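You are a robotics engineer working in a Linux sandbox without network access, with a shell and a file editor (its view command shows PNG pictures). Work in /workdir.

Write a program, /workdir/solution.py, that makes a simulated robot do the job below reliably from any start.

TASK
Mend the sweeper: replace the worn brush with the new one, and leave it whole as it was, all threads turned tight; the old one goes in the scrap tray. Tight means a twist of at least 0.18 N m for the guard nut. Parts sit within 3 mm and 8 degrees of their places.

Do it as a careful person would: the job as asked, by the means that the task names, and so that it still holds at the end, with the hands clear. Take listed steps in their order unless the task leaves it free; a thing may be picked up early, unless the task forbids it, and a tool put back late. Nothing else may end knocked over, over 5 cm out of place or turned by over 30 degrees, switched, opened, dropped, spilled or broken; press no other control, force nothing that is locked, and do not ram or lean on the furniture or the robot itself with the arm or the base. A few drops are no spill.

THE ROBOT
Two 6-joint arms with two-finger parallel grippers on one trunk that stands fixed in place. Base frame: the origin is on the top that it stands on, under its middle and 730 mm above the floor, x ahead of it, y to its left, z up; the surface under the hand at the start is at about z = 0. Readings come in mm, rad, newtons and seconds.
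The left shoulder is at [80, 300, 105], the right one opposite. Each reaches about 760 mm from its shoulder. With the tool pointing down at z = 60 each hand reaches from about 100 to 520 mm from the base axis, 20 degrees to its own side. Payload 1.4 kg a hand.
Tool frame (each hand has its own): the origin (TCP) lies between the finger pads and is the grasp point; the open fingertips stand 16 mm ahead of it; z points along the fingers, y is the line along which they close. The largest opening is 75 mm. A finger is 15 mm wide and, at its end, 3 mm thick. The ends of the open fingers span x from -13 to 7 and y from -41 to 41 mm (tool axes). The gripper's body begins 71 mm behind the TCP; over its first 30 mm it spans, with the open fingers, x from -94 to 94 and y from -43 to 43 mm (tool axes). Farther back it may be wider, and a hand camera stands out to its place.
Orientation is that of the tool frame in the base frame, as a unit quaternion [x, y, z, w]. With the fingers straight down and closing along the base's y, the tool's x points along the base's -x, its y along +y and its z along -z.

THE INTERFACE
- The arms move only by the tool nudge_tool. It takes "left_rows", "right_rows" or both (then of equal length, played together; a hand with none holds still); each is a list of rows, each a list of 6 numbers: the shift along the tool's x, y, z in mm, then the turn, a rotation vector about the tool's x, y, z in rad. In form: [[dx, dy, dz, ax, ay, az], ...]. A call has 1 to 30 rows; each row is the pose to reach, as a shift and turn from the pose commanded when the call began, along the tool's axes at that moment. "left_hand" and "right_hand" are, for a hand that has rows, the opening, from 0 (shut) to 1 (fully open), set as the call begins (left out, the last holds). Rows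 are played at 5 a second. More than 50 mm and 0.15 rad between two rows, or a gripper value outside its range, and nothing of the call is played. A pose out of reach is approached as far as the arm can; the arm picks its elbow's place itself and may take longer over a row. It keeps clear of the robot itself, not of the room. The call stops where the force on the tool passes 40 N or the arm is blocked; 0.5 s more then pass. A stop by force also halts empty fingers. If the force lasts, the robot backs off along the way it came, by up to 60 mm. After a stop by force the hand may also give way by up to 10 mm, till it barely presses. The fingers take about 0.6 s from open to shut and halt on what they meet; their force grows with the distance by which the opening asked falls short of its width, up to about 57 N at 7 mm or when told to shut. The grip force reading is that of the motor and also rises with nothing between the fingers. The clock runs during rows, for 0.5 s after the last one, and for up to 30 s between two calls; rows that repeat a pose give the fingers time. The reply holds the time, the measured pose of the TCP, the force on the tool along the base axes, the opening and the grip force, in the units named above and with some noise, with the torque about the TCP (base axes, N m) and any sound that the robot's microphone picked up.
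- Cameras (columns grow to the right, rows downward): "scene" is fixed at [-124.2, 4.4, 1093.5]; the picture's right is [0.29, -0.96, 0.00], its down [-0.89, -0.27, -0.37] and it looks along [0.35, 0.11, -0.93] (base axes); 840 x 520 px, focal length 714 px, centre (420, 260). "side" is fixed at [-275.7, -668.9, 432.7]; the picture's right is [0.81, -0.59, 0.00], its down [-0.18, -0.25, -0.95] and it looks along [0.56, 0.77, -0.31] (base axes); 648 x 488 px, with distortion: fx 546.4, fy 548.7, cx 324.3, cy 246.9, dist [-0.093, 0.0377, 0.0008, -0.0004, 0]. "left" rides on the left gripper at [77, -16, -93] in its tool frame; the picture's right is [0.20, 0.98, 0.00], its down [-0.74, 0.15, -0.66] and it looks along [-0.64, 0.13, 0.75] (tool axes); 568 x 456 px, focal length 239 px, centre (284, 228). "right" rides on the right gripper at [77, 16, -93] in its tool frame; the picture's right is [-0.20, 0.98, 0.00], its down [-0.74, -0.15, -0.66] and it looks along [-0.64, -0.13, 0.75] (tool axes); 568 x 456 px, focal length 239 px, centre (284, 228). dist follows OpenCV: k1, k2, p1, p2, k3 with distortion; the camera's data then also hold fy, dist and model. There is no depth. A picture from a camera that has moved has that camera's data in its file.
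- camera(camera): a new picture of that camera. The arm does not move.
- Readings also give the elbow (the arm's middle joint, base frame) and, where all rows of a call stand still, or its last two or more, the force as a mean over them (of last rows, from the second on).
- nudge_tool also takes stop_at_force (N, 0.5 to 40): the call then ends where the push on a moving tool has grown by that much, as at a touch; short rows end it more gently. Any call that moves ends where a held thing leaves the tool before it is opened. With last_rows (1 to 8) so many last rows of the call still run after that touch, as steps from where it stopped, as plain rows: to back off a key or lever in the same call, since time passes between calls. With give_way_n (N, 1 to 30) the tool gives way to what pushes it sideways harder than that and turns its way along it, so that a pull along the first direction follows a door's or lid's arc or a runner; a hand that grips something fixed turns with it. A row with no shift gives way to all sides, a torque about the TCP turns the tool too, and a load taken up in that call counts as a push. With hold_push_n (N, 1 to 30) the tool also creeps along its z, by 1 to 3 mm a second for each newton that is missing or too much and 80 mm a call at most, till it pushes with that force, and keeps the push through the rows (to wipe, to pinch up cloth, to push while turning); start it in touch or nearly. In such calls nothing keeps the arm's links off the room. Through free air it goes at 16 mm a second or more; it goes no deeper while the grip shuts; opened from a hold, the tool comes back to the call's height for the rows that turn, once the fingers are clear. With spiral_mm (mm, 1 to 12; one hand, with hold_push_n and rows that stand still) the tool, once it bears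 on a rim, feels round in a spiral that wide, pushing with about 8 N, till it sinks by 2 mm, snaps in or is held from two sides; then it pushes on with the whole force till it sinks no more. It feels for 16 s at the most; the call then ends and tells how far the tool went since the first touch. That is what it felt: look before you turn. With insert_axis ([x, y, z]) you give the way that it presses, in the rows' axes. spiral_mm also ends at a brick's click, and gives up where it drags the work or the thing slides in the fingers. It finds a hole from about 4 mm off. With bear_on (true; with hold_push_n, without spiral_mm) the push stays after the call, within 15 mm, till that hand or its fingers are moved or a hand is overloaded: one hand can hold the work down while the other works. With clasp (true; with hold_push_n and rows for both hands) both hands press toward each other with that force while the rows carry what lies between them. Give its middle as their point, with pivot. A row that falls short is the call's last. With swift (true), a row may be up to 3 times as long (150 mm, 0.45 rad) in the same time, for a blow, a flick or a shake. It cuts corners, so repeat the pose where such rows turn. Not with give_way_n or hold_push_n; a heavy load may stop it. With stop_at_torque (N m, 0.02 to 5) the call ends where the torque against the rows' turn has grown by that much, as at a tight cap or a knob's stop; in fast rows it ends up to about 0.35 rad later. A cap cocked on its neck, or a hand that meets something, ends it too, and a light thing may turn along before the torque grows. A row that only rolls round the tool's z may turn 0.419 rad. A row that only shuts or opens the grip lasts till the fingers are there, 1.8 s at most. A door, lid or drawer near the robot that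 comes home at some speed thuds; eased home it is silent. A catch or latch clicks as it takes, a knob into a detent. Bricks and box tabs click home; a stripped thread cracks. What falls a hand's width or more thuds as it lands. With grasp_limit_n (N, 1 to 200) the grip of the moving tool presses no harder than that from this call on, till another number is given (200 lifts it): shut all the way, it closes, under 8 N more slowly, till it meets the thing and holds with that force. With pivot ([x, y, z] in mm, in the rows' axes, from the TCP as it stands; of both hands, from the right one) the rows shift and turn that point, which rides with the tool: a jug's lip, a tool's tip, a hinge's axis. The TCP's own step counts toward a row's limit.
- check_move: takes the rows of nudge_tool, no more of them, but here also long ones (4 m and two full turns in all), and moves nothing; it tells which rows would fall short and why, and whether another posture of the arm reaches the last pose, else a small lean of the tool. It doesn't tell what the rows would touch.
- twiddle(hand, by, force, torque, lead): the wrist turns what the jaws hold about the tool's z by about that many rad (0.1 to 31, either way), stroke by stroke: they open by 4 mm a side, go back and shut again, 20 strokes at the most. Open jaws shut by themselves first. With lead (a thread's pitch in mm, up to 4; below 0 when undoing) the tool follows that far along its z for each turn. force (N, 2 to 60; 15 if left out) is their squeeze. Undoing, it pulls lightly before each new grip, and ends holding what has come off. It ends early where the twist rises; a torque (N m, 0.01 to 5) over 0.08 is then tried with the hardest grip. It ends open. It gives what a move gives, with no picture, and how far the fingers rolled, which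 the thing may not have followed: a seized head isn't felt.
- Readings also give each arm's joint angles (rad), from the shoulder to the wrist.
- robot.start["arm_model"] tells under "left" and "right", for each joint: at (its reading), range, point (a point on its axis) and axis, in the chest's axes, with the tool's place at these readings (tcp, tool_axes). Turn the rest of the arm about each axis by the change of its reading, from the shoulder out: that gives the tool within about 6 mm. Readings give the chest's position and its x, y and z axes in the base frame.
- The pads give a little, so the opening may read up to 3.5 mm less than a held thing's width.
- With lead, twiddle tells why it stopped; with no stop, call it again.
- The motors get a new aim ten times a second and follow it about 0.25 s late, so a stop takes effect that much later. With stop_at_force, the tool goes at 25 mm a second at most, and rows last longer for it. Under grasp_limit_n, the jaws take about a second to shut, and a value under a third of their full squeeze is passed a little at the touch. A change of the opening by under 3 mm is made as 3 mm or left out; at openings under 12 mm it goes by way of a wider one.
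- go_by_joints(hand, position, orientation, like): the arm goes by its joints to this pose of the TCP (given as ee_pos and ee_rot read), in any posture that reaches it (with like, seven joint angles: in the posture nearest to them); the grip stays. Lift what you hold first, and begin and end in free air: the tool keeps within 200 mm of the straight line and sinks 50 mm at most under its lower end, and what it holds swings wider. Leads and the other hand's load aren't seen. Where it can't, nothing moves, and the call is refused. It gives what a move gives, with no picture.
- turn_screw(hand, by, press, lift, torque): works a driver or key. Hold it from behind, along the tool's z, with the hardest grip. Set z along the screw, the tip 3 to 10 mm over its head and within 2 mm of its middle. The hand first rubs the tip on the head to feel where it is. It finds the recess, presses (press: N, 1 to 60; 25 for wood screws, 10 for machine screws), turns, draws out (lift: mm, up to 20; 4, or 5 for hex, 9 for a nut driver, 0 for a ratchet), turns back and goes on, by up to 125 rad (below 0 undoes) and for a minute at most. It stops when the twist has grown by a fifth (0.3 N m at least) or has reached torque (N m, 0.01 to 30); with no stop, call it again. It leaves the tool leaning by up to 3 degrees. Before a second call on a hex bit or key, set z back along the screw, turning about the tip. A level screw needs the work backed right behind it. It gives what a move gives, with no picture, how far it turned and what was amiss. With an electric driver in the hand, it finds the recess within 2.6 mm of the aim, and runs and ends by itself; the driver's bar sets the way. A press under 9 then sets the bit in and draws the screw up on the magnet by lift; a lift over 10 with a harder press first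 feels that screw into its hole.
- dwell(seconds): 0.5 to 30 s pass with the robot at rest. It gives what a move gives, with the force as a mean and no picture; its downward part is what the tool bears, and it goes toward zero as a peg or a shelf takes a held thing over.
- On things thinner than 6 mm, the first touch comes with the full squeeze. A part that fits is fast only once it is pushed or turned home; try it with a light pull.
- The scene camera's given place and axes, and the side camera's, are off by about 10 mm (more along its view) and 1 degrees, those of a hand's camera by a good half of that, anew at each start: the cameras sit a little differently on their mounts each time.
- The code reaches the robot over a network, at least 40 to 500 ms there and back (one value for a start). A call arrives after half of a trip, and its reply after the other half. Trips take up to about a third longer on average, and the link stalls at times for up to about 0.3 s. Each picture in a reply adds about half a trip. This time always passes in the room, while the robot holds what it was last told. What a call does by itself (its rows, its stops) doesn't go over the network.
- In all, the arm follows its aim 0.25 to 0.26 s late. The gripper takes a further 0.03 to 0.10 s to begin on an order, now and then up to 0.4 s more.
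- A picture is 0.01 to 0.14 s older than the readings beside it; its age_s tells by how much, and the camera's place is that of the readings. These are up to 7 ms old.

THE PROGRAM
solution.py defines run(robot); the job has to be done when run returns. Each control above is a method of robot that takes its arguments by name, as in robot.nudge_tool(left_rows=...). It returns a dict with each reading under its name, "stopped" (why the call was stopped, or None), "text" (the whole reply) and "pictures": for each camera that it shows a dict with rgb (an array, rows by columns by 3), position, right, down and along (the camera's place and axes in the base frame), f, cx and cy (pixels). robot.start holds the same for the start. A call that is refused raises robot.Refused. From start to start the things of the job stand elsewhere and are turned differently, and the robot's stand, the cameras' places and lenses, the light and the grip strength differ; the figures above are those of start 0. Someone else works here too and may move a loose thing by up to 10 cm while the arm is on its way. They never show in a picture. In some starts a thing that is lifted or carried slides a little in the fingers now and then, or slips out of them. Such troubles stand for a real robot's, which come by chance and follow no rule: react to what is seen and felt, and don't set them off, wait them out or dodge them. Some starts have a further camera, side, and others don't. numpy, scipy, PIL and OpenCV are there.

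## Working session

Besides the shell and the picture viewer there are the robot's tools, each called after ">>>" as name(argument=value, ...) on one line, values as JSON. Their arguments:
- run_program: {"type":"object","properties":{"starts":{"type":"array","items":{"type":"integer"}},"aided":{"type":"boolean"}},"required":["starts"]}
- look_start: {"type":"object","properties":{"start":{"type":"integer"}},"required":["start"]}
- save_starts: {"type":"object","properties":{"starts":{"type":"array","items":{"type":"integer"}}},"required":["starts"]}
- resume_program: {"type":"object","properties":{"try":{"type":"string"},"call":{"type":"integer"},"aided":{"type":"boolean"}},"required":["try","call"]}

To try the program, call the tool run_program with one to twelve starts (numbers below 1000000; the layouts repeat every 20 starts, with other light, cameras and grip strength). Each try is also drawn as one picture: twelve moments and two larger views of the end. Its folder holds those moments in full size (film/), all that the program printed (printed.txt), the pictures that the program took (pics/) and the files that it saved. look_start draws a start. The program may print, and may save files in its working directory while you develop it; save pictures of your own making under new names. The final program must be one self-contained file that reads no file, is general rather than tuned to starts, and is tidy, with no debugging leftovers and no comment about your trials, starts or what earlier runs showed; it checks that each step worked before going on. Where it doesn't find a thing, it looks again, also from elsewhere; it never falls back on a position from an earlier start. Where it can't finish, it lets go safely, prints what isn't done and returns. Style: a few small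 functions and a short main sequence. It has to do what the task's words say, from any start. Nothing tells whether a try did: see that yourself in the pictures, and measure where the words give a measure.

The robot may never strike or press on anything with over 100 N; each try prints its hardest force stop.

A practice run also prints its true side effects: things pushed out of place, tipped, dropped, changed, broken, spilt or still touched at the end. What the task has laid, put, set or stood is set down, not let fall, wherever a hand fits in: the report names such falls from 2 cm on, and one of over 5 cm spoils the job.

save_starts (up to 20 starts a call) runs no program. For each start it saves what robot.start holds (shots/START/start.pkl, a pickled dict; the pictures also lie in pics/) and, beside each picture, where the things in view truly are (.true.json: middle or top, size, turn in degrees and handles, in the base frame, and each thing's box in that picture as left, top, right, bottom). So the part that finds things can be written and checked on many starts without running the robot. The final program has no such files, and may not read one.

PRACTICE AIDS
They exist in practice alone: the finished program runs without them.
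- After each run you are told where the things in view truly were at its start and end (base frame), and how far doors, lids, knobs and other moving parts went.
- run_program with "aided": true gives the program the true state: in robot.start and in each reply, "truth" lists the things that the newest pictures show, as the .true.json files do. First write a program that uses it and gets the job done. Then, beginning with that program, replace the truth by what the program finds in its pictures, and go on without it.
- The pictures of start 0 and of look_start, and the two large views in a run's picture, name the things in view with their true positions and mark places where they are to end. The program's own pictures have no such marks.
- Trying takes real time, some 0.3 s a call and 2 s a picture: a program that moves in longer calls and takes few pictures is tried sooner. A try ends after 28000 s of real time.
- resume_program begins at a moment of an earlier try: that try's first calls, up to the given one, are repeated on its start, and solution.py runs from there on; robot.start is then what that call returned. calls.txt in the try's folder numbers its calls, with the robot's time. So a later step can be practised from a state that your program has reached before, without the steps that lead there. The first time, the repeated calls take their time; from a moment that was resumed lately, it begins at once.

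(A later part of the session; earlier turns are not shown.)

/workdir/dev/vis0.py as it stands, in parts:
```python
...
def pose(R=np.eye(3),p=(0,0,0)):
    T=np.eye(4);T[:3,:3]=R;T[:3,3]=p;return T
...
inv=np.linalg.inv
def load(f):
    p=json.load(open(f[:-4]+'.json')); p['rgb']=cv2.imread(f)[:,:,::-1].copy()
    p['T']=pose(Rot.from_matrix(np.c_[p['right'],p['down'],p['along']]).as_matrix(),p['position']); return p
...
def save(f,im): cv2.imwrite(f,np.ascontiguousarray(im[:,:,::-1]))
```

>>> run_program(starts=[0,2,8,11,18,4], aided=true)

```text
start 0: the program ran to its end; ended at 63 s after 52 calls; force stops 0; side effects: none; picture: runs/003_start0/film.png
truly, at the start (base frame, mm): brush middle [294.0, -236.0, 25.0], turned -102.0 degrees; brush guard middle [300.0, 90.0, 77.0], turned -90.0 degrees; guard nut middle [300.0, 187.0, 87.0], turned -90.0 degrees; guard nut middle [300.0, -7.0, 87.0], turned -90.0 degrees; worn brush middle [300.0, 90.0, 67.0], turned -90.0 degrees; scrap tray top [210.0, 410.0, 4.0], turned -90.0 degrees; left drive wheel middle [268.0, 232.0, 67.0], turned to -0.0 degrees (shut 0.0, open 360.0); brush holder middle [293.0, -236.0, 13.0], turned -12.0 degrees; service leaflet middle [502.0, 459.0, 133.0], turned -86.0 degrees; upturned sweeper middle [300.0, 90.0, 49.0], turned -90.0 degrees; scrap tray middle [210.0, 410.0, 15.0], turned -90.0 degrees; right drive wheel middle [268.0, -52.0, 67.0], turned to -0.0 degrees (shut 0.0, open 360.0); desk lamp middle [520.0, -699.0, 258.0], turned -30.0 degrees
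truly, at the end (base frame, mm): brush middle [294.0, -236.0, 25.0], turned -102.0 degrees; brush guard middle [300.0, 90.0, 77.0], turned -90.0 degrees; guard nut middle [300.0, 187.0, 87.0], turned -90.0 degrees; guard nut middle [300.0, -7.0, 87.0], turned -90.0 degrees; worn brush middle [300.0, 90.0, 67.0], turned -90.0 degrees; scrap tray top [210.0, 410.0, 4.0], turned -90.0 degrees; left drive wheel middle [268.0, 232.0, 67.0], turned to -0.0 degrees (shut 0.0, open 360.0); brush holder middle [293.0, -236.0, 13.0], turned -12.0 degrees; scrap tray middle [210.0, 410.0, 15.0], turned -90.0 degrees; upturned sweeper middle [300.0, 90.0, 49.0], turned -90.0 degrees; right drive wheel middle [268.0, -52.0, 67.0], turned to -0.0 degrees (shut 0.0, open 360.0); service leaflet middle [502.0, 459.0, 133.0], turned -86.0 degrees; cube bin middle [210.0, -720.0, 93.0], turned -90.0 degrees
truly, parts that move: left drive wheel turns from 0 (shut) to 360 (open) degrees: -0 at the start, -0 to -0 on the way, -0 at the end; right drive wheel turns from 0 (shut) to 360 (open) degrees: -0 at the start, -0 to -0 on the way, -0 at the end
, 0.1, -0.5] w 33.8 None []
left go [170. 150. 130.] err [-0.9  0.6 -1.5] [-0.2  0.   0.2] F [-0.8, 1.1, -0.6] w 19.0 None []
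left go [170. 150. 130.] err [-0.8  0.8 -1.3] [-0.1  0.   0.3] F [0.3, -0.4, -0.2] w 0.0 None []
left go [230. 200. 160.] err [0.6 0.9 0.8] [ 0.8 -0.2 -0.4] F [0.0, -0.3, 0.5] w 74.9 None []
left go [270. 187. 150.] err [-2.6 -0.5 -0.1] [ 0.1  0.2 -0.8] F [-0.6, -0.6, 0.3] w 74.9 None []
left go [300. 187. 135.] err [-2.7  1.1 -0.9] [ 0.5  0.  -0.1] F [-0.1, 0.0, -0.1] w 74.9 None []
left go [300. 187. 125.] err [-0.8  1.1 -0.1] [-0.1 -0.2  0.3] F [-0.8, 0.5, -0.3] w 74.9 None []
left go [300. 130. 125.] err [-0.7  2.5 -1. ] [ 0.5 -0.  -0.1] F [-0.4, 1.3, -0.6] w 74.9 None []
left go [220. 150. 130.] err [ 0.9 -1.1  0.1] [-0.3  0.2 -0.3] F [1.1, -1.4, 0.8] w 74.9 None []
left go [220. 150. 130.] err [-1.   0.7 -1.8] [ 0.   0.1 -0.1] F [-0.3, 1.7, -0.4] w 74.9 None []
left go [260. 296. 160.] err [-1.2  0.4 -2.3] [ 0.2 -0.3  0. ] F [0.0, -0.1, 0.0] w 74.9 None []
right go [ 280. -296.  150.] err [3.4 1.1 1.6] [ 0.3  0.1 -0.1] F [1.0, 0.0, 1.0] w 74.9 None []
right go [ 170. -150.  130.] err [-1.9 -1.1  0.1] [ 0.4 -0.1 -0.8] F [-0.5, -1.1, 0.5] w 74.9 None []
right go [ 170. -150.  130.] err [-1.8 -1.1  0.1] [ 0.4 -0.1 -0.8] F [0.4, -1.6, 0.1] w 74.9 None []
right go [ 170. -150.  130.] err [-2.  -0.8  0.4] [ 0.2 -0.  -0.5] F [-0.7, -0.7, -0.4] w 52.8 None []
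right go [ 170. -150.  130.] err [-2.  -0.7  0.4] [ 0.2 -0.  -0.5] F [0.0, -0.1, -0.5] w 33.8 None []
right go [ 170. -150.  130.] err [-2.  -0.6  0.5] [ 0.1 -0.1 -0.4] F [-0.4, -0.4, 0.2] w 19.0 None []
right go [ 170. -150.  130.] err [-1.8 -0.7  0.5] [ 0.2  0.  -0.3] F [0.3, -0.5, -0.3] w 0.0 None []
right go [ 230. -200.  160.] err [1.6 0.6 0.6] [-0.5 -0.1  0.4] F [0.7, 0.7, -0.3] w 74.5 None []
right go [270.  -7. 150.] err [ 1.  -2.3  1.3] [0.3 0.2 0.4] F [-0.8, -1.5, -2.0] w 74.5 None []
right go [300.  -7. 135.] err [-2.2 -1.1  3.1] [-0.  -0.3 -0. ] F [-0.4, -0.4, -0.6] w 74.5 None []
right go [300.  -7. 125.] err [ 1.5 -2.   2. ] [-0.1 -0.3 -0.6] F [-0.8, -1.1, -0.2] w 74.5 None []
right go [300.  50. 125.] err [ 0.9 -2.6  1.7] [-0.  -0.5 -0.1] F [-1.7, -1.9, -2.0] w 74.5 None []
right go [220.  30. 130.] err [ 1.7  0.3 -3.9] [-0.5  0.6 -0.1] F [0.8, 0.4, -0.5] w 74.5 None []
right go [220.  30. 130.] err [ 0.1 -1.1  1. ] [0.3 0.3 0.2] F [-0.6, 0.4, -0.3] w 74.5 None []
right go [ 260. -296.  160.] err [-0.3  0.  -1.9] [-0.3 -0.1 -0. ] F [-0.6, 0.4, -0.4] w 74.5 None []

start 2: the program ran to its end; ended at 60 s after 52 calls; force stops 0; side effects: none; picture: runs/003_start2/film.png
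truly, at the start (base frame, mm): brush middle [276.0, -305.0, 25.0], turned -109.0 degrees; brush guard middle [300.0, 40.0, 77.0], turned -90.0 degrees; guard nut middle [300.0, 137.0, 87.0], turned -90.0 degrees; guard nut middle [300.0, -57.0, 87.0], turned -90.0 degrees; worn brush middle [300.0, 40.0, 67.0], turned -90.0 degrees; scrap tray top [210.0, 360.0, 4.0], turned -90.0 degrees; brush holder middle [275.0, -305.0, 13.0], turned -19.0 degrees; service leaflet middle [527.0, 414.0, 133.0], turned -88.0 degrees; left drive wheel middle [268.0, 182.0, 67.0], turned to -0.0 degrees (shut 0.0, open 360.0); scrap tray middle [210.0, 360.0, 15.0], turned -90.0 degrees; right drive wheel middle [268.0, -102.0, 67.0], turned to -0.0 degrees (shut 0.0, open 360.0); upturned sweeper middle [300.0, 40.0, 49.0], turned -90.0 degrees; desk lamp middle [520.0, -749.0, 258.0], turned -30.0 degrees
truly, at the end (base frame, mm): brush middle [276.0, -305.0, 25.0], turned -109.0 degrees; brush guard middle [300.0, 40.0, 77.0], turned -90.0 degrees; guard nut middle [300.0, 137.0, 87.0], turned -90.0 degrees; guard nut middle [300.0, -57.0, 87.0], turned -90.0 degrees; worn brush middle [300.0, 40.0, 67.0], turned -90.0 degrees; scrap tray top [210.0, 360.0, 4.0], turned -90.0 degrees; left drive wheel middle [268.0, 182.0, 67.0], turned to -0.0 degrees (shut 0.0, open 360.0); brush holder middle [275.0, -305.0, 13.0], turned -19.0 degrees; scrap tray middle [210.0, 360.0, 15.0], turned -90.0 degrees; right drive wheel middle [268.0, -102.0, 67.0], turned to -0.0 degrees (shut 0.0, open 360.0); upturned sweeper middle [300.0, 40.0, 49.0], turned -90.0 degrees; service leaflet middle [527.0, 414.0, 133.0], turned -88.0 degrees
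truly, parts that move: left drive wheel turns from 0 (shut) to 360 (open) degrees: -0 at the start, -0 to -0 on the way, -0 at the end; right drive wheel turns from 0 (shut) to 360 (open) degrees: -0 at the start, -0 to -0 on the way, -0 at the end
-0.5] w 34.1 None []
left go [170. 150. 130.] err [-0.6  0.7 -0.2] [-0.3  0.2  0.1] F [-1.0, 0.4, -0.4] w 19.0 None []
left go [170. 150. 130.] err [-0.5  0.8  0.1] [-0.3  0.2  0.3] F [-0.1, 0.0, -0.3] w 0.0 None []
left go [230. 200. 160.] err [ 0.4  0.3 -0.4] [ 0.7 -0.3 -0.8] F [0.2, 0.4, 0.7] w 74.6 None []
left go [270. 137. 150.] err [-1.9  1.3  0.1] [-0.3  0.3 -0.3] F [-0.2, 0.6, -0.6] w 74.6 None []
left go [300. 137. 135.] err [-4.   2.4  0. ] [ 0.4 -0.1  0.1] F [-1.4, -0.1, -0.8] w 74.6 None []
left go [300. 137. 125.] err [-0.6  1.9  0.4] [-0.1 -0.1  0.4] F [-0.8, 1.1, -0.6] w 74.6 None []
left go [300.  80. 125.] err [-1.5  4.7  0.5] [ 0.5 -0.1  0.1] F [-0.8, 0.0, -0.4] w 74.6 None []
left go [220. 100. 130.] err [0.3 1.1 0.3] [-0.2  0.5 -0.3] F [1.1, -0.8, 1.6] w 74.6 None []
left go [220. 100. 130.] err [-0.9  1.2 -1.3] [-0.3  0.3 -0.4] F [-0.5, 0.6, -0.9] w 74.6 None []
left go [260. 296. 160.] err [-0.8  0.7 -1.8] [ 0.3 -0.1  0.1] F [-0.7, 0.0, -0.7] w 74.6 None []
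right go [ 280. -296.  150.] err [ 0.6 -0.9 -0.2] [ 0.2 -0.1  0.1] F [1.6, 1.1, 0.6] w 74.9 None []
right go [ 170. -150.  130.] err [-1.  -0.8 -1.3] [ 0.2  0.2 -0.4] F [-0.2, -1.0, -1.0] w 74.9 None []
right go [ 170. -150.  130.] err [-1.2 -0.5 -1.4] [ 0.2  0.2 -0.4] F [0.0, -0.9, -0.5] w 74.9 None []
right go [ 170. -150.  130.] err [-0.8 -0.7 -1.2] [ 0.2 -0.  -0.2] F [0.4, -0.9, -0.1] w 53.0 None []
right go [ 170. -150.  130.] err [-0.6 -0.5 -1.1] [-0.1  0.1 -0.1] F [0.9, 0.1, -0.2] w 34.1 None []
right go [ 170. -150.  130.] err [-0.5 -0.6 -1.1] [-0.1  0.1 -0.1] F [-0.2, -0.3, 0.0] w 19.0 None []
right go [ 170. -150.  130.] err [-0.5 -0.6 -1. ] [-0.1  0.1 -0.2] F [0.9, -0.9, -0.7] w 0.0 None []
right go [ 230. -200.  160.] err [ 0.1 -0.7  0.2] [-0.8 -0.1  0.3] F [-0.4, -0.1, 0.5] w 74.6 None []
right go [270. -57. 150.] err [-0.5 -4.7 -1.4] [-0.1  0.4  0.4] F [0.1, -1.2, 0.0] w 74.6 None []
right go [300. -57. 135.] err [-2.8 -3.4 -0.7] [-0.3  0.1 -0.1] F [-1.0, 0.0, -0.2] w 74.6 None []
right go [300. -57. 125.] err [ 0.9 -2.1 -0.1] [-0.1 -0.4 -0.4] F [-0.1, -1.1, -1.4] w 74.6 None []
right go [300.   0. 125.] err [-0.2 -3.1  0.6] [-0.5 -0.1 -0.1] F [-0.2, -0.9, -1.5] w 74.6 None []
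right go [220. -20. 130.] err [ 0.7 -0.8 -1.3] [-0.5  0.5  0. ] F [0.2, -0.1, 0.6] w 74.6 None []
right go [220. -20. 130.] err [-0.2 -0.7  0.1] [0.2 0.4 0.3] F [0.8, 0.2, -0.5] w 74.6 None []
right go [ 260. -296.  160.] err [-0.5  0.  -0.6] [-0.2 -0.1 -0.2] F [-0.1, 0.5, -0.9] w 74.6 None []

start 8: the program ran to its end; ended at 71 s after 52 calls; force stops 0; side effects: none; picture: runs/003_start8/film.png
truly, at the start (base frame, mm): brush middle [231.0, -351.0, 25.0], turned -89.0 degrees; brush guard middle [350.0, -10.0, 77.0], turned -90.0 degrees; guard nut middle [350.0, 87.0, 87.0], turned -90.0 degrees; guard nut middle [350.0, -107.0, 87.0], turned -90.0 degrees; worn brush middle [350.0, -10.0, 67.0], turned -90.0 degrees; service leaflet middle [521.0, 356.0, 133.0], turned -87.0 degrees; right drive wheel middle [318.0, -152.0, 67.0], turned to -0.0 degrees (shut 0.0, open 360.0); scrap tray middle [260.0, 310.0, 15.0], turned -90.0 degrees; left drive wheel middle [318.0, 132.0, 67.0], turned to -0.0 degrees (shut 0.0, open 360.0); brush holder middle [230.0, -351.0, 13.0], turned 1.0 degrees; upturned sweeper middle [350.0, -10.0, 49.0], turned -90.0 degrees
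truly, at the end (base frame, mm): brush middle [231.0, -351.0, 25.0], turned -89.0 degrees; brush guard middle [350.0, -10.0, 77.0], turned -90.0 degrees; guard nut middle [350.0, 87.0, 87.0], turned -90.0 degrees; guard nut middle [350.0, -107.0, 87.0], turned -90.0 degrees; worn brush middle [350.0, -10.0, 67.0], turned -90.0 degrees; scrap tray top [260.0, 310.0, 4.0], turned -90.0 degrees; scrap tray middle [260.0, 310.0, 15.0], turned -90.0 degrees; brush holder middle [230.0, -351.0, 13.0], turned 1.0 degrees; right drive wheel middle [318.0, -152.0, 67.0], turned to -0.0 degrees (shut 0.0, open 360.0); left drive wheel middle [318.0, 132.0, 67.0], turned to -0.0 degrees (shut 0.0, open 360.0); service leaflet middle [521.0, 356.0, 133.0], turned -87.0 degrees; upturned sweeper middle [350.0, -10.0, 49.0], turned -90.0 degrees
truly, parts that move: right drive wheel turns from 0 (shut) to 360 (open) degrees: -0 at the start, -0 to -0 on the way, -0 at the end; left drive wheel turns from 0 (shut) to 360 (open) degrees: -0 at the start, -0 to -0 on the way, -0 at the end
 0.8, -0.1] w 34.0 None []
left go [170. 150. 130.] err [-1.5  0.3 -0.7] [-0.2 -0.   0.2] F [0.1, 0.8, -0.6] w 19.0 None []
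left go [170. 150. 130.] err [-1.4  0.3 -0.7] [-0.1 -0.1  0.3] F [-0.1, 0.7, 0.2] w 0.0 None []
left go [230. 200. 160.] err [ 0.6 -0.3  0.4] [ 0.5 -0.1 -0.5] F [0.0, -0.6, 0.1] w 75.0 None []
left go [320.  87. 150.] err [-3.   3.1  0.2] [-0.   0.4 -0.3] F [-1.2, 0.9, 0.0] w 75.0 None []
left go [350.  87. 135.] err [-1.7  0.1  1.1] [ 0.4 -0.3  0.2] F [-0.9, -0.2, -0.1] w 75.0 None []
left go [350.  87. 125.] err [0.1 1.5 0.9] [ 0.  -0.2  0.4] F [-2.3, 1.6, -1.2] w 75.0 None []
left go [350.  30. 125.] err [0.1 4.1 1.4] [ 0.4 -0.  -0.1] F [-0.8, 0.9, -0.4] w 75.0 None []
left go [270.  50. 130.] err [ 0.1 -1.5 -0.2] [ 0.4  0.5 -0.2] F [0.7, 0.2, 0.1] w 75.0 None []
left go [270.  50. 130.] err [-0.7  1.2  0. ] [-0.1  0.4 -0.5] F [-0.1, 0.7, -0.6] w 75.0 None []
left go [260. 296. 160.] err [-1.3  0.3 -3.4] [0.3 0.2 0.1] F [-0.2, -0.9, -0.9] w 75.0 None []
right go [ 280. -296.  150.] err [ 3.   0.5 -0.3] [ 0.2 -0.1  0.2] F [1.5, 0.0, 0.8] w 75.0 None []
right go [ 170. -150.  130.] err [-1.2 -1.3 -1.8] [-0.  -0.  -0.3] F [-0.3, -1.0, 0.1] w 75.0 None []
right go [ 170. -150.  130.] err [-1.2 -1.3 -1.7] [-0.  -0.1 -0.4] F [-0.1, -0.7, -0.5] w 75.0 None []
right go [ 170. -150.  130.] err [-1.2 -1.2 -1.7] [-0.  -0.  -0.2] F [0.6, -0.7, -1.0] w 53.0 None []
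right go [ 170. -150.  130.] err [-1.3 -1.1 -1.6] [-0.  -0.  -0.2] F [0.2, -0.9, -0.4] w 34.0 None []
right go [ 170. -150.  130.] err [-1.3 -1.  -1.6] [-0.  -0.  -0.2] F [0.4, -0.2, 0.2] w 19.0 None []
right go [ 170. -150.  130.] err [-1.3 -0.9 -1.6] [-0.  -0.  -0.2] F [0.6, -0.1, -0.6] w 0.0 None []
right go [ 230. -200.  160.] err [0.7 0.4 0.7] [-0.5 -0.1  0.4] F [0.8, 0.0, 0.1] w 75.0 None []
right go [ 320. -107.  150.] err [-3.  -2.7 -0.3] [-0.1  0.7  0.4] F [-0.5, -1.4, -0.8] w 75.0 None []
right go [ 350. -107.  135.] err [-3.6 -1.   0.6] [-0.3 -0.  -0.1] F [-1.0, -0.4, -0.7] w 75.0 None []
right go [ 350. -107.  125.] err [ 0.8 -2.4  1.1] [-0.1 -0.4 -0.8] F [0.1, 0.3, -0.9] w 75.0 None []
right go [350. -50. 125.] err [-1.4 -3.1  1. ] [-0.4 -0.1  0.2] F [-0.5, -0.2, -0.2] w 75.0 None []
right go [270. -70. 130.] err [ 0.5  0.1 -0.8] [0.1 0.3 0.3] F [0.0, 0.2, 0.0] w 75.0 None []
right go [270. -70. 130.] err [-0.8 -1.  -0.9] [0.3 0.1 0.5] F [0.0, -0.4, -0.4] w 75.0 None []
right go [ 260. -296.  160.] err [ 0.  -0.9 -0.5] [-0.3  0.  -0.3] F [-1.0, 0.6, -0.4] w 75.0 None []

start 11: the program ran to its end; ended at 85 s after 52 calls; force stops 0; side effects: none; picture: runs/003_start11/film.png
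truly, at the start (base frame, mm): brush middle [286.0, -300.0, 25.0], turned -100.0 degrees; brush guard middle [350.0, -10.0, 77.0], turned -90.0 degrees; guard nut middle [350.0, 87.0, 87.0], turned -90.0 degrees; guard nut middle [350.0, -107.0, 87.0], turned -90.0 degrees; worn brush middle [350.0, -10.0, 67.0], turned -90.0 degrees; scrap tray top [260.0, 310.0, 4.0], turned -90.0 degrees; brush holder middle [285.0, -300.0, 13.0], turned -10.0 degrees; right drive wheel middle [318.0, -152.0, 67.0], turned to -0.0 degrees (shut 0.0, open 360.0); scrap tray middle [260.0, 310.0, 15.0], turned -90.0 degrees; service leaflet middle [576.0, 355.0, 133.0], turned -89.0 degrees; left drive wheel middle [318.0, 132.0, 67.0], turned to -0.0 degrees (shut 0.0, open 360.0); upturned sweeper middle [350.0, -10.0, 49.0], turned -90.0 degrees
truly, at the end (base frame, mm): brush middle [286.0, -300.0, 25.0], turned -100.0 degrees; brush guard middle [350.0, -10.0, 77.0], turned -90.0 degrees; guard nut middle [350.0, 87.0, 87.0], turned -90.0 degrees; guard nut middle [350.0, -107.0, 87.0], turned -90.0 degrees; worn brush middle [350.0, -10.0, 67.0], turned -90.0 degrees; scrap tray top [260.0, 310.0, 4.0], turned -90.0 degrees; scrap tray middle [260.0, 310.0, 15.0], turned -90.0 degrees; brush holder middle [285.0, -300.0, 13.0], turned -10.0 degrees; right drive wheel middle [318.0, -152.0, 67.0], turned to -0.0 degrees (shut 0.0, open 360.0); left drive wheel middle [318.0, 132.0, 67.0], turned to -0.0 degrees (shut 0.0, open 360.0); service leaflet middle [576.0, 355.0, 133.0], turned -89.0 degrees; upturned sweeper middle [350.0, -10.0, 49.0], turned -90.0 degrees
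truly, parts that move: right drive wheel turns from 0 (shut) to 360 (open) degrees: -0 at the start, -0 to -0 on the way, -0 at the end; left drive wheel turns from 0 (shut) to 360 (open) degrees: -0 at the start, -0 to -0 on the way, -0 at the end
6] w 34.1 None []
left go [170. 150. 130.] err [-1.2  2.3  1.1] [-0.4  0.1  0.4] F [0.0, -1.2, 0.4] w 19.0 None []
left go [170. 150. 130.] err [-0.9  2.4  1.1] [-0.3  0.2  0.4] F [0.3, 0.2, 0.6] w 0.0 None []
left go [230. 200. 160.] err [ 1.3 -1.1  0.7] [ 0.6  0.1 -0.5] F [1.3, -0.3, 0.4] w 74.6 None []
left go [320.  87. 150.] err [-1.5  1.4  1.2] [-0.2  0.4 -0.3] F [-1.5, 0.5, -0.4] w 74.6 None []
left go [350.  87. 135.] err [-0.8  1.6  0.5] [ 0.2 -0.2  0.3] F [0.5, 0.2, -0.1] w 74.6 None []
left go [350.  87. 125.] err [1.  2.4 2.2] [-0.1 -0.3  0.6] F [-0.8, 1.5, -0.7] w 74.6 None []
left go [350.  30. 125.] err [-0.5  4.8  2.1] [ 0.4 -0.2 -0.1] F [-1.5, 1.6, -0.8] w 74.6 None []
left go [270.  50. 130.] err [ 0.2 -0.1  1. ] [ 0.   0.4 -0.4] F [0.9, -0.7, 0.2] w 74.6 None []
left go [270.  50. 130.] err [-1.1  0.5  1.4] [-0.3  0.2 -0.2] F [0.2, 0.8, -0.3] w 74.6 None []
left go [260. 296. 160.] err [ 0.   1.1 -0.7] [ 0.4 -0.1 -0.1] F [-0.5, 0.2, -0.9] w 74.6 None []
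right go [ 280. -296.  150.] err [ 2.1 -1.4  1.8] [ 0.2 -0.3 -0.2] F [0.1, 0.3, 0.4] w 74.9 None []
right go [ 170. -150.  130.] err [-0.5 -1.1 -1. ] [ 0.5 -0.1 -0.2] F [-0.9, -0.7, -0.4] w 74.9 None []
right go [ 170. -150.  130.] err [-0.5 -1.1 -0.9] [ 0.4 -0.  -0.4] F [-0.6, -0.8, -0.8] w 74.9 None []
right go [ 170. -150.  130.] err [-0.4 -0.6 -0.8] [ 0.2 -0.1 -0.2] F [-0.7, -0.8, -0.8] w 53.0 None []
right go [ 170. -150.  130.] err [-0.3 -0.6 -0.7] [ 0.2 -0.1 -0.2] F [-0.1, -0.8, -0.1] w 34.1 None []
right go [ 170. -150.  130.] err [-0.6 -0.3 -0.7] [ 0.2 -0.1 -0.2] F [0.6, 0.4, 0.2] w 19.0 None []
right go [ 170. -150.  130.] err [-0.4 -0.5 -0.7] [ 0.2 -0.1 -0.2] F [-0.3, -0.3, -0.6] w 0.0 None []
right go [ 230. -200.  160.] err [ 1.  -0.3  0.7] [-0.6  0.4  0.5] F [0.8, 0.4, 0.1] w 74.9 None []
right go [ 320. -107.  150.] err [-1.4 -2.2  0. ] [0.2 0.3 0.2] F [-0.9, 0.2, -0.6] w 74.9 None []
right go [ 350. -107.  135.] err [-0.9 -1.5  0.9] [ 0.  -0.1 -0. ] F [-1.0, 1.1, -0.3] w 74.9 None []
right go [ 350. -107.  125.] err [ 0.1 -2.2  0.3] [-0.2 -0.4 -0.6] F [-0.2, -1.3, -0.5] w 74.9 None []
right go [350. -50. 125.] err [ 1.4 -3.8  1.8] [-0.3 -0.4  0. ] F [-0.4, 1.0, -0.1] w 74.9 None []
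right go [270. -70. 130.] err [ 1.1 -0.7  0.7] [-0.2  0.5  0.1] F [-0.1, 1.6, 0.4] w 74.9 None []
right go [270. -70. 130.] err [ 0.7 -2.   0. ] [0.1 0.1 0. ] F [0.2, -0.3, -1.2] w 74.9 None []
right go [ 260. -296.  160.] err [-0.3 -0.7 -1.7] [-0.3 -0.3 -0. ] F [-0.6, 0.2, -0.6] w 74.9 None []

start 18: the program ran to its end; ended at 83 s after 52 calls; force stops 0; side effects: none; picture: runs/003_start18/film.png
truly, at the start (base frame, mm): brush middle [337.0, -315.0, 25.0], turned -123.0 degrees; brush guard middle [350.0, 40.0, 77.0], turned -90.0 degrees; guard nut middle [350.0, 137.0, 87.0], turned -90.0 degrees; guard nut middle [350.0, -57.0, 87.0], turned -90.0 degrees; worn brush middle [350.0, 40.0, 67.0], turned -90.0 degrees; scrap tray top [260.0, 360.0, 4.0], turned -90.0 degrees; brush holder middle [336.0, -315.0, 13.0], turned -33.0 degrees; left drive wheel middle [318.0, 182.0, 67.0], turned to -0.0 degrees (shut 0.0, open 360.0); scrap tray middle [260.0, 360.0, 15.0], turned -90.0 degrees; service leaflet middle [571.0, 407.0, 133.0], turned -93.0 degrees; right drive wheel middle [318.0, -102.0, 67.0], turned to -0.0 degrees (shut 0.0, open 360.0); upturned sweeper middle [350.0, 40.0, 49.0], turned -90.0 degrees
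truly, at the end (base frame, mm): brush middle [337.0, -315.0, 25.0], turned -123.0 degrees; brush guard middle [350.0, 40.0, 77.0], turned -90.0 degrees; guard nut middle [350.0, 137.0, 87.0], turned -90.0 degrees; guard nut middle [350.0, -57.0, 87.0], turned -90.0 degrees; worn brush middle [350.0, 40.0, 67.0], turned -90.0 degrees; scrap tray top [260.0, 360.0, 4.0], turned -90.0 degrees; left drive wheel middle [318.0, 182.0, 67.0], turned to -0.0 degrees (shut 0.0, open 360.0); scrap tray middle [260.0, 360.0, 15.0], turned -90.0 degrees; brush holder middle [336.0, -315.0, 13.0], turned -33.0 degrees; right drive wheel middle [318.0, -102.0, 67.0], turned to -0.0 degrees (shut 0.0, open 360.0); upturned sweeper middle [350.0, 40.0, 49.0], turned -90.0 degrees; service leaflet middle [571.0, 407.0, 133.0], turned -93.0 degrees
truly, parts that move: left drive wheel turns from 0 (shut) to 360 (open) degrees: -0 at the start, -0 to -0 on the way, -0 at the end; right drive wheel turns from 0 (shut) to 360 (open) degrees: -0 at the start, -0 to -0 on the way, -0 at the end
0.6, 0.7] w 34.0 None []
left go [170. 150. 130.] err [-0.3  0.5 -0.5] [-0.2  0.1  0.3] F [0.5, 0.7, -0.3] w 18.9 None []
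left go [170. 150. 130.] err [-0.3  0.5 -0.5] [-0.2  0.1  0.3] F [-0.3, 0.9, 0.7] w 0.0 None []
left go [230. 200. 160.] err [ 0.  -0.2 -0.6] [ 0.6  0.4 -0.5] F [-0.6, -0.6, 0.7] w 75.1 None []
left go [320. 137. 150.] err [-2.6  2.8  0.2] [ 0.   0.5 -0.3] F [-1.2, 0.4, -1.6] w 75.1 None []
left go [350. 137. 135.] err [-1.3  0.4 -0.1] [ 0.2 -0.1  0.1] F [-1.4, -0.1, -0.6] w 75.1 None []
left go [350. 137. 125.] err [0.1 2.5 0.6] [ 0.  -0.2  0.3] F [-1.2, 0.3, -0.5] w 75.1 None []
left go [350.  80. 125.] err [-0.8  5.   0.4] [ 0.4 -0.2  0. ] F [-1.6, -0.5, -0.7] w 75.1 None []
left go [270. 100. 130.] err [ 2.1  0.5 -2.3] [ 0.4  0.5 -0.1] F [1.4, -0.1, 0.3] w 75.1 None []
left go [270. 100. 130.] err [-0.1  0.4 -1.1] [ 0.2  0.1 -0.2] F [0.0, 0.5, -0.5] w 75.1 None []
left go [260. 296. 160.] err [-1.2  1.4 -2.2] [0.4 0.1 0.4] F [-1.0, -0.6, -0.3] w 75.1 None []
right go [ 280. -296.  150.] err [ 2.1  0.1 -2.5] [0.2 0.  0.2] F [1.6, -0.9, 0.3] w 75.1 None []
right go [ 170. -150.  130.] err [-0.6 -2.5 -0.5] [ 0.1  0.  -0.4] F [0.1, -0.6, 0.0] w 75.1 None []
right go [ 170. -150.  130.] err [-0.6 -2.4 -0.5] [ 0.1  0.  -0.4] F [-0.6, -0.2, -0.9] w 75.1 None []
right go [ 170. -150.  130.] err [-0.6 -2.3 -0.4] [ 0.1  0.  -0.4] F [0.6, -0.1, -0.4] w 52.9 None []
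right go [ 170. -150.  130.] err [-0.3 -2.3 -0.4] [ 0.1  0.  -0.3] F [-0.6, 0.2, -0.2] w 34.0 None []
right go [ 170. -150.  130.] err [-0.4 -2.2 -0.4] [ 0.1  0.  -0.2] F [-0.3, -0.1, -0.5] w 18.9 None []
right go [ 170. -150.  130.] err [-0.1 -2.4 -0.3] [ 0.1  0.  -0.3] F [0.3, -0.5, 0.3] w 0.0 None []
right go [ 230. -200.  160.] err [ 0.  -0.2  0.7] [-0.6 -0.1  0.2] F [-0.6, 1.0, -0.1] w 75.1 None []
right go [320. -57. 150.] err [-1.2 -2.4  1.1] [0.2 0.1 0.2] F [-0.9, -1.1, 0.1] w 75.1 None []
right go [350. -57. 135.] err [-1.4 -0.4  1. ] [-0.1 -0.2 -0. ] F [-1.2, -0.8, 0.3] w 75.1 None []
right go [350. -57. 125.] err [-0.4 -1.   1. ] [-0.1 -0.5 -0.1] F [-1.4, -1.8, -0.8] w 75.1 None []
right go [350.   0. 125.] err [ 0.2 -3.   0.8] [-0.  -0.5 -0.1] F [-0.3, -0.1, 0.9] w 75.1 None []
right go [270. -20. 130.] err [ 1.4  0.2 -2.8] [-0.3  0.4  0.1] F [0.7, 1.0, -0.4] w 75.1 None []
right go [270. -20. 130.] err [ 0.4 -1.1  0.1] [ 0.1 -0.   0.2] F [0.6, -1.1, 0.3] w 75.1 None []
right go [ 260. -296.  160.] err [-0.8  1.2 -1.7] [-0.2  0.2  0.1] F [-0.3, 0.1, -0.8] w 75.1 None []

start 4: the program ran to its end; ended at 68 s after 52 calls; force stops 0; side effects: none; picture: runs/003_start4/film.png
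truly, at the start (base frame, mm): brush middle [257.0, -288.0, 25.0], turned -80.0 degrees; brush guard middle [400.0, -10.0, 77.0], turned -90.0 degrees; guard nut middle [400.0, 87.0, 87.0], turned -90.0 degrees; guard nut middle [400.0, -107.0, 87.0], turned -90.0 degrees; worn brush middle [400.0, -10.0, 67.0], turned -90.0 degrees; scrap tray top [310.0, 310.0, 4.0], turned -90.0 degrees; scrap tray middle [310.0, 310.0, 15.0], turned -90.0 degrees; right drive wheel middle [368.0, -152.0, 67.0], turned to -0.0 degrees (shut 0.0, open 360.0); left drive wheel middle [368.0, 132.0, 67.0], turned to -0.0 degrees (shut 0.0, open 360.0); brush holder middle [256.0, -288.0, 13.0], turned 10.0 degrees; service leaflet middle [624.0, 357.0, 133.0], turned -91.0 degrees; upturned sweeper middle [400.0, -10.0, 49.0], turned -90.0 degrees
truly, at the end (base frame, mm): brush middle [257.0, -288.0, 25.0], turned -80.0 degrees; brush guard middle [400.0, -10.0, 77.0], turned -90.0 degrees; guard nut middle [400.0, 87.0, 87.0], turned -90.0 degrees; guard nut middle [400.0, -107.0, 87.0], turned -90.0 degrees; worn brush middle [400.0, -10.0, 67.0], turned -90.0 degrees; scrap tray top [310.0, 310.0, 4.0], turned -90.0 degrees; brush holder middle [256.0, -288.0, 13.0], turned 10.0 degrees; scrap tray middle [310.0, 310.0, 15.0], turned -90.0 degrees; right drive wheel middle [368.0, -152.0, 67.0], turned to -0.0 degrees (shut 0.0, open 360.0); left drive wheel middle [368.0, 132.0, 67.0], turned to -0.0 degrees (shut 0.0, open 360.0); upturned sweeper middle [400.0, -10.0, 49.0], turned -90.0 degrees; service leaflet middle [624.0, 357.0, 133.0], turned -91.0 degrees
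truly, parts that move: right drive wheel turns from 0 (shut) to 360 (open) degrees: -0 at the start, -0 to -0 on the way, -0 at the end; left drive wheel turns from 0 (shut) to 360 (open) degrees: -0 at the start, -0 to -0 on the way, -0 at the end
-0.4] w 34.1 None []
left go [170. 150. 130.] err [-0.3 -0.2 -1.7] [-0.2  0.1  0.3] F [-0.9, 0.3, -0.9] w 18.9 None []
left go [170. 150. 130.] err [-0.6 -0.5 -1.7] [-0.2  0.   0.1] F [-0.6, 0.1, -1.0] w 0.0 None []
left go [230. 200. 160.] err [ 1.7  0.6 -0.4] [ 0.4 -0.  -0.3] F [1.0, 0.1, 0.6] w 74.8 None []
left go [370.  87. 150.] err [-0.4  2.6  2.1] [-0.3 -0.3 -0.1] F [-0.8, 1.0, 0.1] w 74.8 None []
left go [400.  87. 135.] err [-1.2  0.1  1.1] [-0.2 -0.3  0.1] F [-1.5, 1.0, -1.2] w 74.8 None []
left go [400.  87. 125.] err [1.9 1.7 2.5] [-0.3 -0.8  0.6] F [0.1, 0.6, 0.4] w 74.8 None []
left go [400.  30. 125.] err [-0.4  3.2  2.4] [ 0.1 -0.7  0. ] F [-0.5, 1.4, -0.8] w 74.8 None []
left go [320.  50. 130.] err [ 2.1  0.3 -1.9] [ 0.6  0.4 -0.4] F [0.2, -0.6, 0.6] w 74.8 None []
left go [320.  50. 130.] err [0.3 0.4 0. ] [-0.3 -0.  -0.3] F [-0.8, 0.4, 0.1] w 74.8 None []
left go [260. 296. 160.] err [ 2.3  0.4 -0.6] [ 0.2 -0.2  0.5] F [0.3, -0.2, 0.5] w 74.8 None []
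right go [ 280. -296.  150.] err [ 2.2  0.8 -1.5] [0.1 0.3 0.1] F [0.7, -0.9, 0.5] w 75.0 None []
right go [ 170. -150.  130.] err [-0.3 -0.4 -1.3] [ 0.2 -0.  -0.7] F [-0.7, -1.6, -1.0] w 75.0 None []
right go [ 170. -150.  130.] err [-0.5 -0.2 -1.4] [ 0.2 -0.  -0.6] F [-1.0, -0.3, -0.7] w 75.0 None []
right go [ 170. -150.  130.] err [-0.3 -0.2 -1.3] [ 0.2 -0.  -0.5] F [-0.5, -0.4, 0.1] w 53.0 None []
right go [ 170. -150.  130.] err [-0.2 -0.1 -1.3] [ 0.2  0.  -0.4] F [0.1, -0.5, 0.2] w 34.1 None []
right go [ 170. -150.  130.] err [ 0.  -0.2 -1.3] [ 0.2  0.  -0.3] F [-0.2, -0.7, -0.3] w 18.9 None []
right go [ 170. -150.  130.] err [-0.2  0.1 -1.2] [ 0.2  0.  -0.2] F [-0.4, -0.5, -1.1] w 0.0 None []
right go [ 230. -200.  160.] err [-1.2 -0.6  2. ] [-0.2  0.1  0.6] F [0.4, 0.5, 1.5] w 75.0 None []
right go [ 370. -107.  150.] err [ 0.7 -2.  -0.4] [0.3 0.1 0.3] F [-0.7, -1.0, -0.9] w 75.0 None []
right go [ 400. -107.  135.] err [-0.4 -0.2  1.1] [ 0.  -0.5  0. ] F [-1.1, 0.6, 0.3] w 75.0 None []
right go [ 400. -107.  125.] err [ 0.5 -1.7  1.7] [ 0.2 -0.3 -0.6] F [-1.3, -0.2, 0.1] w 75.0 None []
right go [400. -50. 125.] err [-0.5 -2.9  1.6] [-0.4 -0.3 -0.1] F [-0.2, -0.8, -0.5] w 75.0 None []
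right go [320. -70. 130.] err [ 0.  -0.5  0.4] [-0.3  0.6  0.4] F [1.3, 0.3, 1.0] w 75.0 None []
right go [320. -70. 130.] err [ 0.  -1.3  0.7] [ 0.5 -0.   0.2] F [-0.5, -0.3, -0.1] w 75.0 None []
right go [ 260. -296.  160.] err [-0.3  0.5 -0.2] [-0.3 -0.1 -0.1] F [0.2, -0.3, -0.3] w 75.0 None []
```

```bash
cd /workdir; cat >> dev/vis0.py <<'E'
import pickle
def logs(run):
    out=[]
    for r in pickle.load(open(run+'/log.pkl','rb')):
        for c,p in r['pictures'].items():
            p=dict(p); p['T']=pose(Rot.from_matrix(np.c_[p['right'],p['down'],p['along']]).as_matrix(),p['position'])
            h=r['hand']; p['hand']=h; p['cam']=c; p['name']=r['name']; p['read']=r['read']; p['cmd']=r['cmd']; p['truth']=r.get('truth'); p['run']=run
            p['w']=r['read'][h+'_width']; p['tool']=pose(Rot.from_quat(r['read'][h+'_ee_rot']).as_matrix(),r['read'][h+'_ee_pos'])
            out.append(p)
    return out
def mont(ims,cols):
    h=max(i.shape[0] for i in ims);w=max(i.shape[1] for i in ims); rows=-(-len(ims)//cols)
    M=np.zeros((rows*h,cols*w,3),np.uint8)
    for k,i in enumerate(ims): M[k//cols*h:k//cols*h+i.shape[0],k%cols*w:k%cols*w+i.shape[1]]=i
    return M
def gam(im,g=0.6): return (255*(im/255.)**g).astype(np.uint8)
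def up(im,s): return cv2.resize(im,None,fx=s,fy=s,interpolation=cv2.INTER_CUBIC)
E
cat > /tmp/d.py <<'E'
import sys; sys.path.insert(0,'dev')
from vis0 import *
L=logs('runs/003_start18')
F=[p for p in L if p['name']=='finger']
for p in L: print((inv(p['tool'])@p['T'])[:3,3].round(1),end=' ')
save('/tmp/a.png',mont([up(gam(F[i]['rgb'][160:456,40:520]),1.75) for i in (0,2,5,7)],2))
E
python3 /tmp/d.py
```

```text
[ 76.8 -15.1 -93.9] [ 77.  -15.4 -93.8] [ 77.  -15.5 -93.8] [ 77.1 -15.4 -93.7] [ 77.  -15.5 -93.9] [ 76.1 -15.8 -93.2] [ 76.5 -15.3 -93.2] [ 76.6 -15.  -93.3] [ 76.7 -14.6 -93.5] [ 76.5 -15.9 -93.1] [ 76.3 -16.9 -93.2] [ 77.2  15.9 -94. ] [ 77.2  15.9 -93.9] [ 77.4  15.8 -93.9] [ 77.1  15.7 -94. ] [ 77.1  15.7 -93.9] [ 77.   16.5 -93.7] [ 76.7  16.2 -93.9] [ 77.1  15.9 -93.7] [ 77.1  15.9 -93.7] [ 76.9  16.1 -93.6] [ 77.2  16.6 -93.8] 
```

View /tmp/a.png

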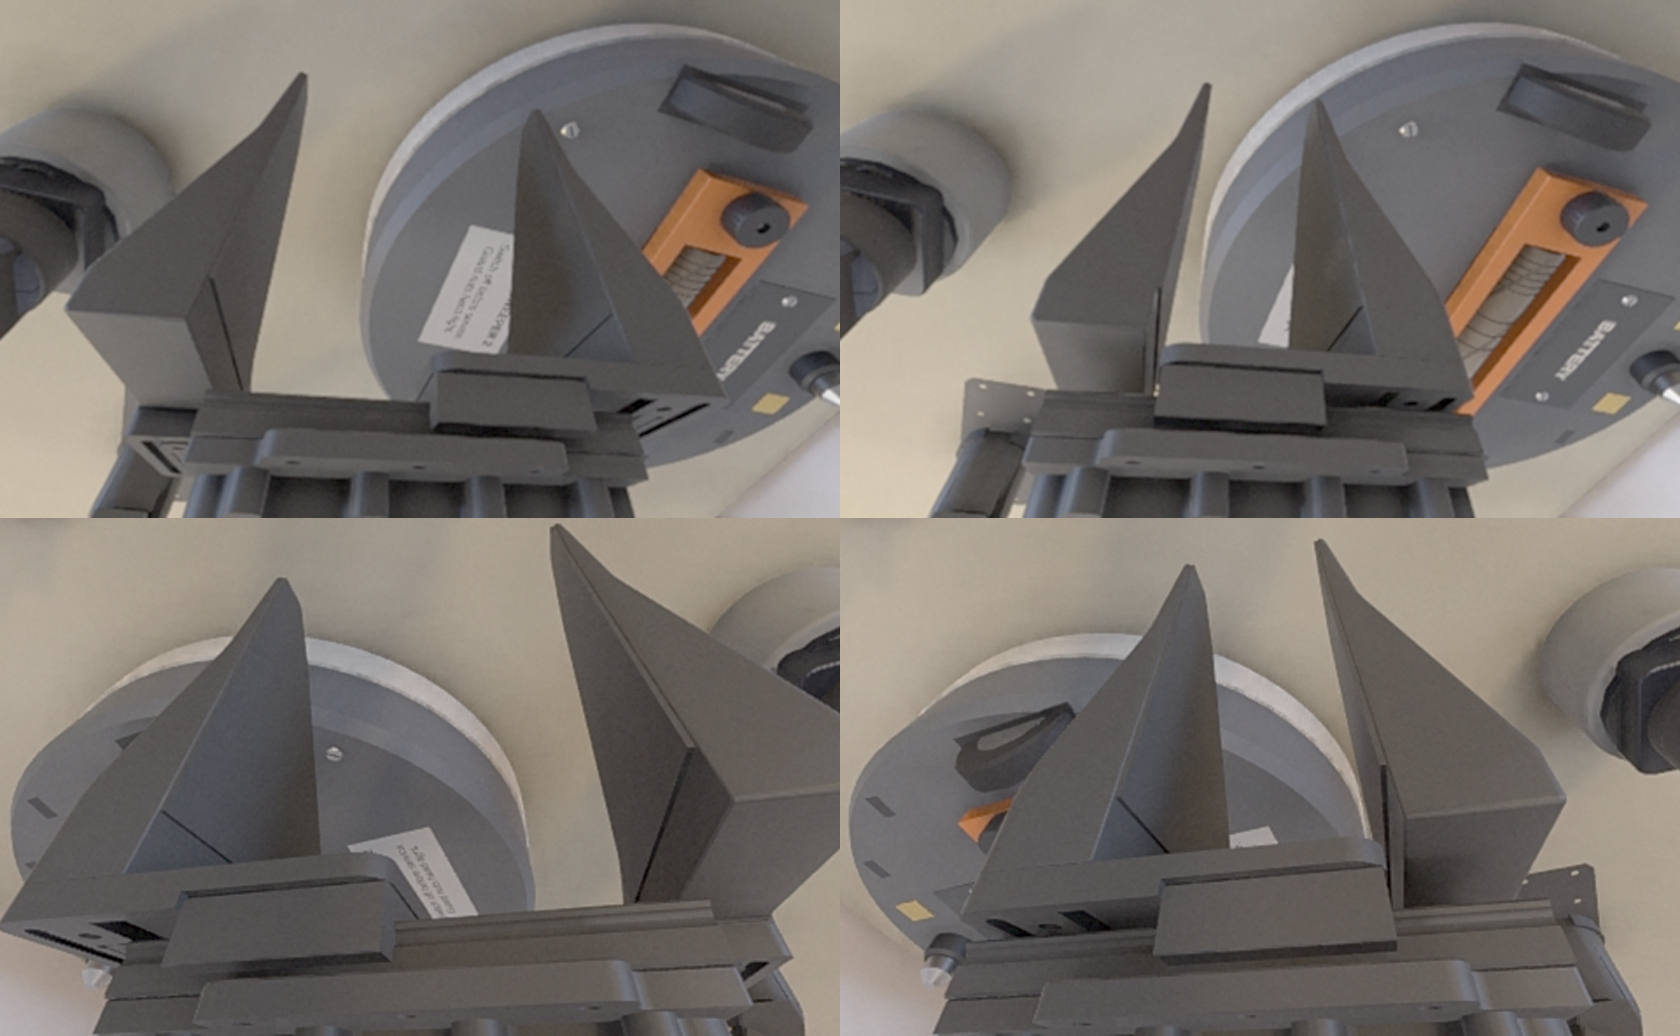

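```bash
cd /workdir; cat > /tmp/d.py <<'E'
import sys; sys.path.insert(0,'dev')
from vis0 import *
p=load('shots/12/pics/000_right.png')
q=load('shots/3/pics/000_right.png')
def grid(im,x0,y0,s,step=20):
    im=im.copy()
    for x in range(-(-x0//step)*step,x0+im.shape[1]//s,step):
        cv2.line(im,((x-x0)*s,0),((x-x0)*s,8),(255,255,0),1); cv2.putText(im,str(x),((x-x0)*s-10,20),0,0.35,(255,0,0),1)
    for y in range(-(-y0//step)*step,y0+im.shape[0]//s,step):
        cv2.line(im,(0,(y-y0)*s),(8,(y-y0)*s),(255,255,0),1); cv2.putText(im,str(y),(9,(y-y0)*s+4),0,0.35,(255,0,0),1)
    return im
a=up(gam(p['rgb'][170:410,60:520]),3)
b=up(gam(p['rgb'][195:255,175:245]),9); c=up(gam(p['rgb'][175:235,330:400]),9)
save('/tmp/a.png',np.vstack([grid(a,60,170,3),np.hstack([grid(b,175,195,9,10),grid(c,330,175,9,10),np.zeros((540,120,3),np.uint8)])]))
E
python3 /tmp/d.py
```

```text
(no output)
```

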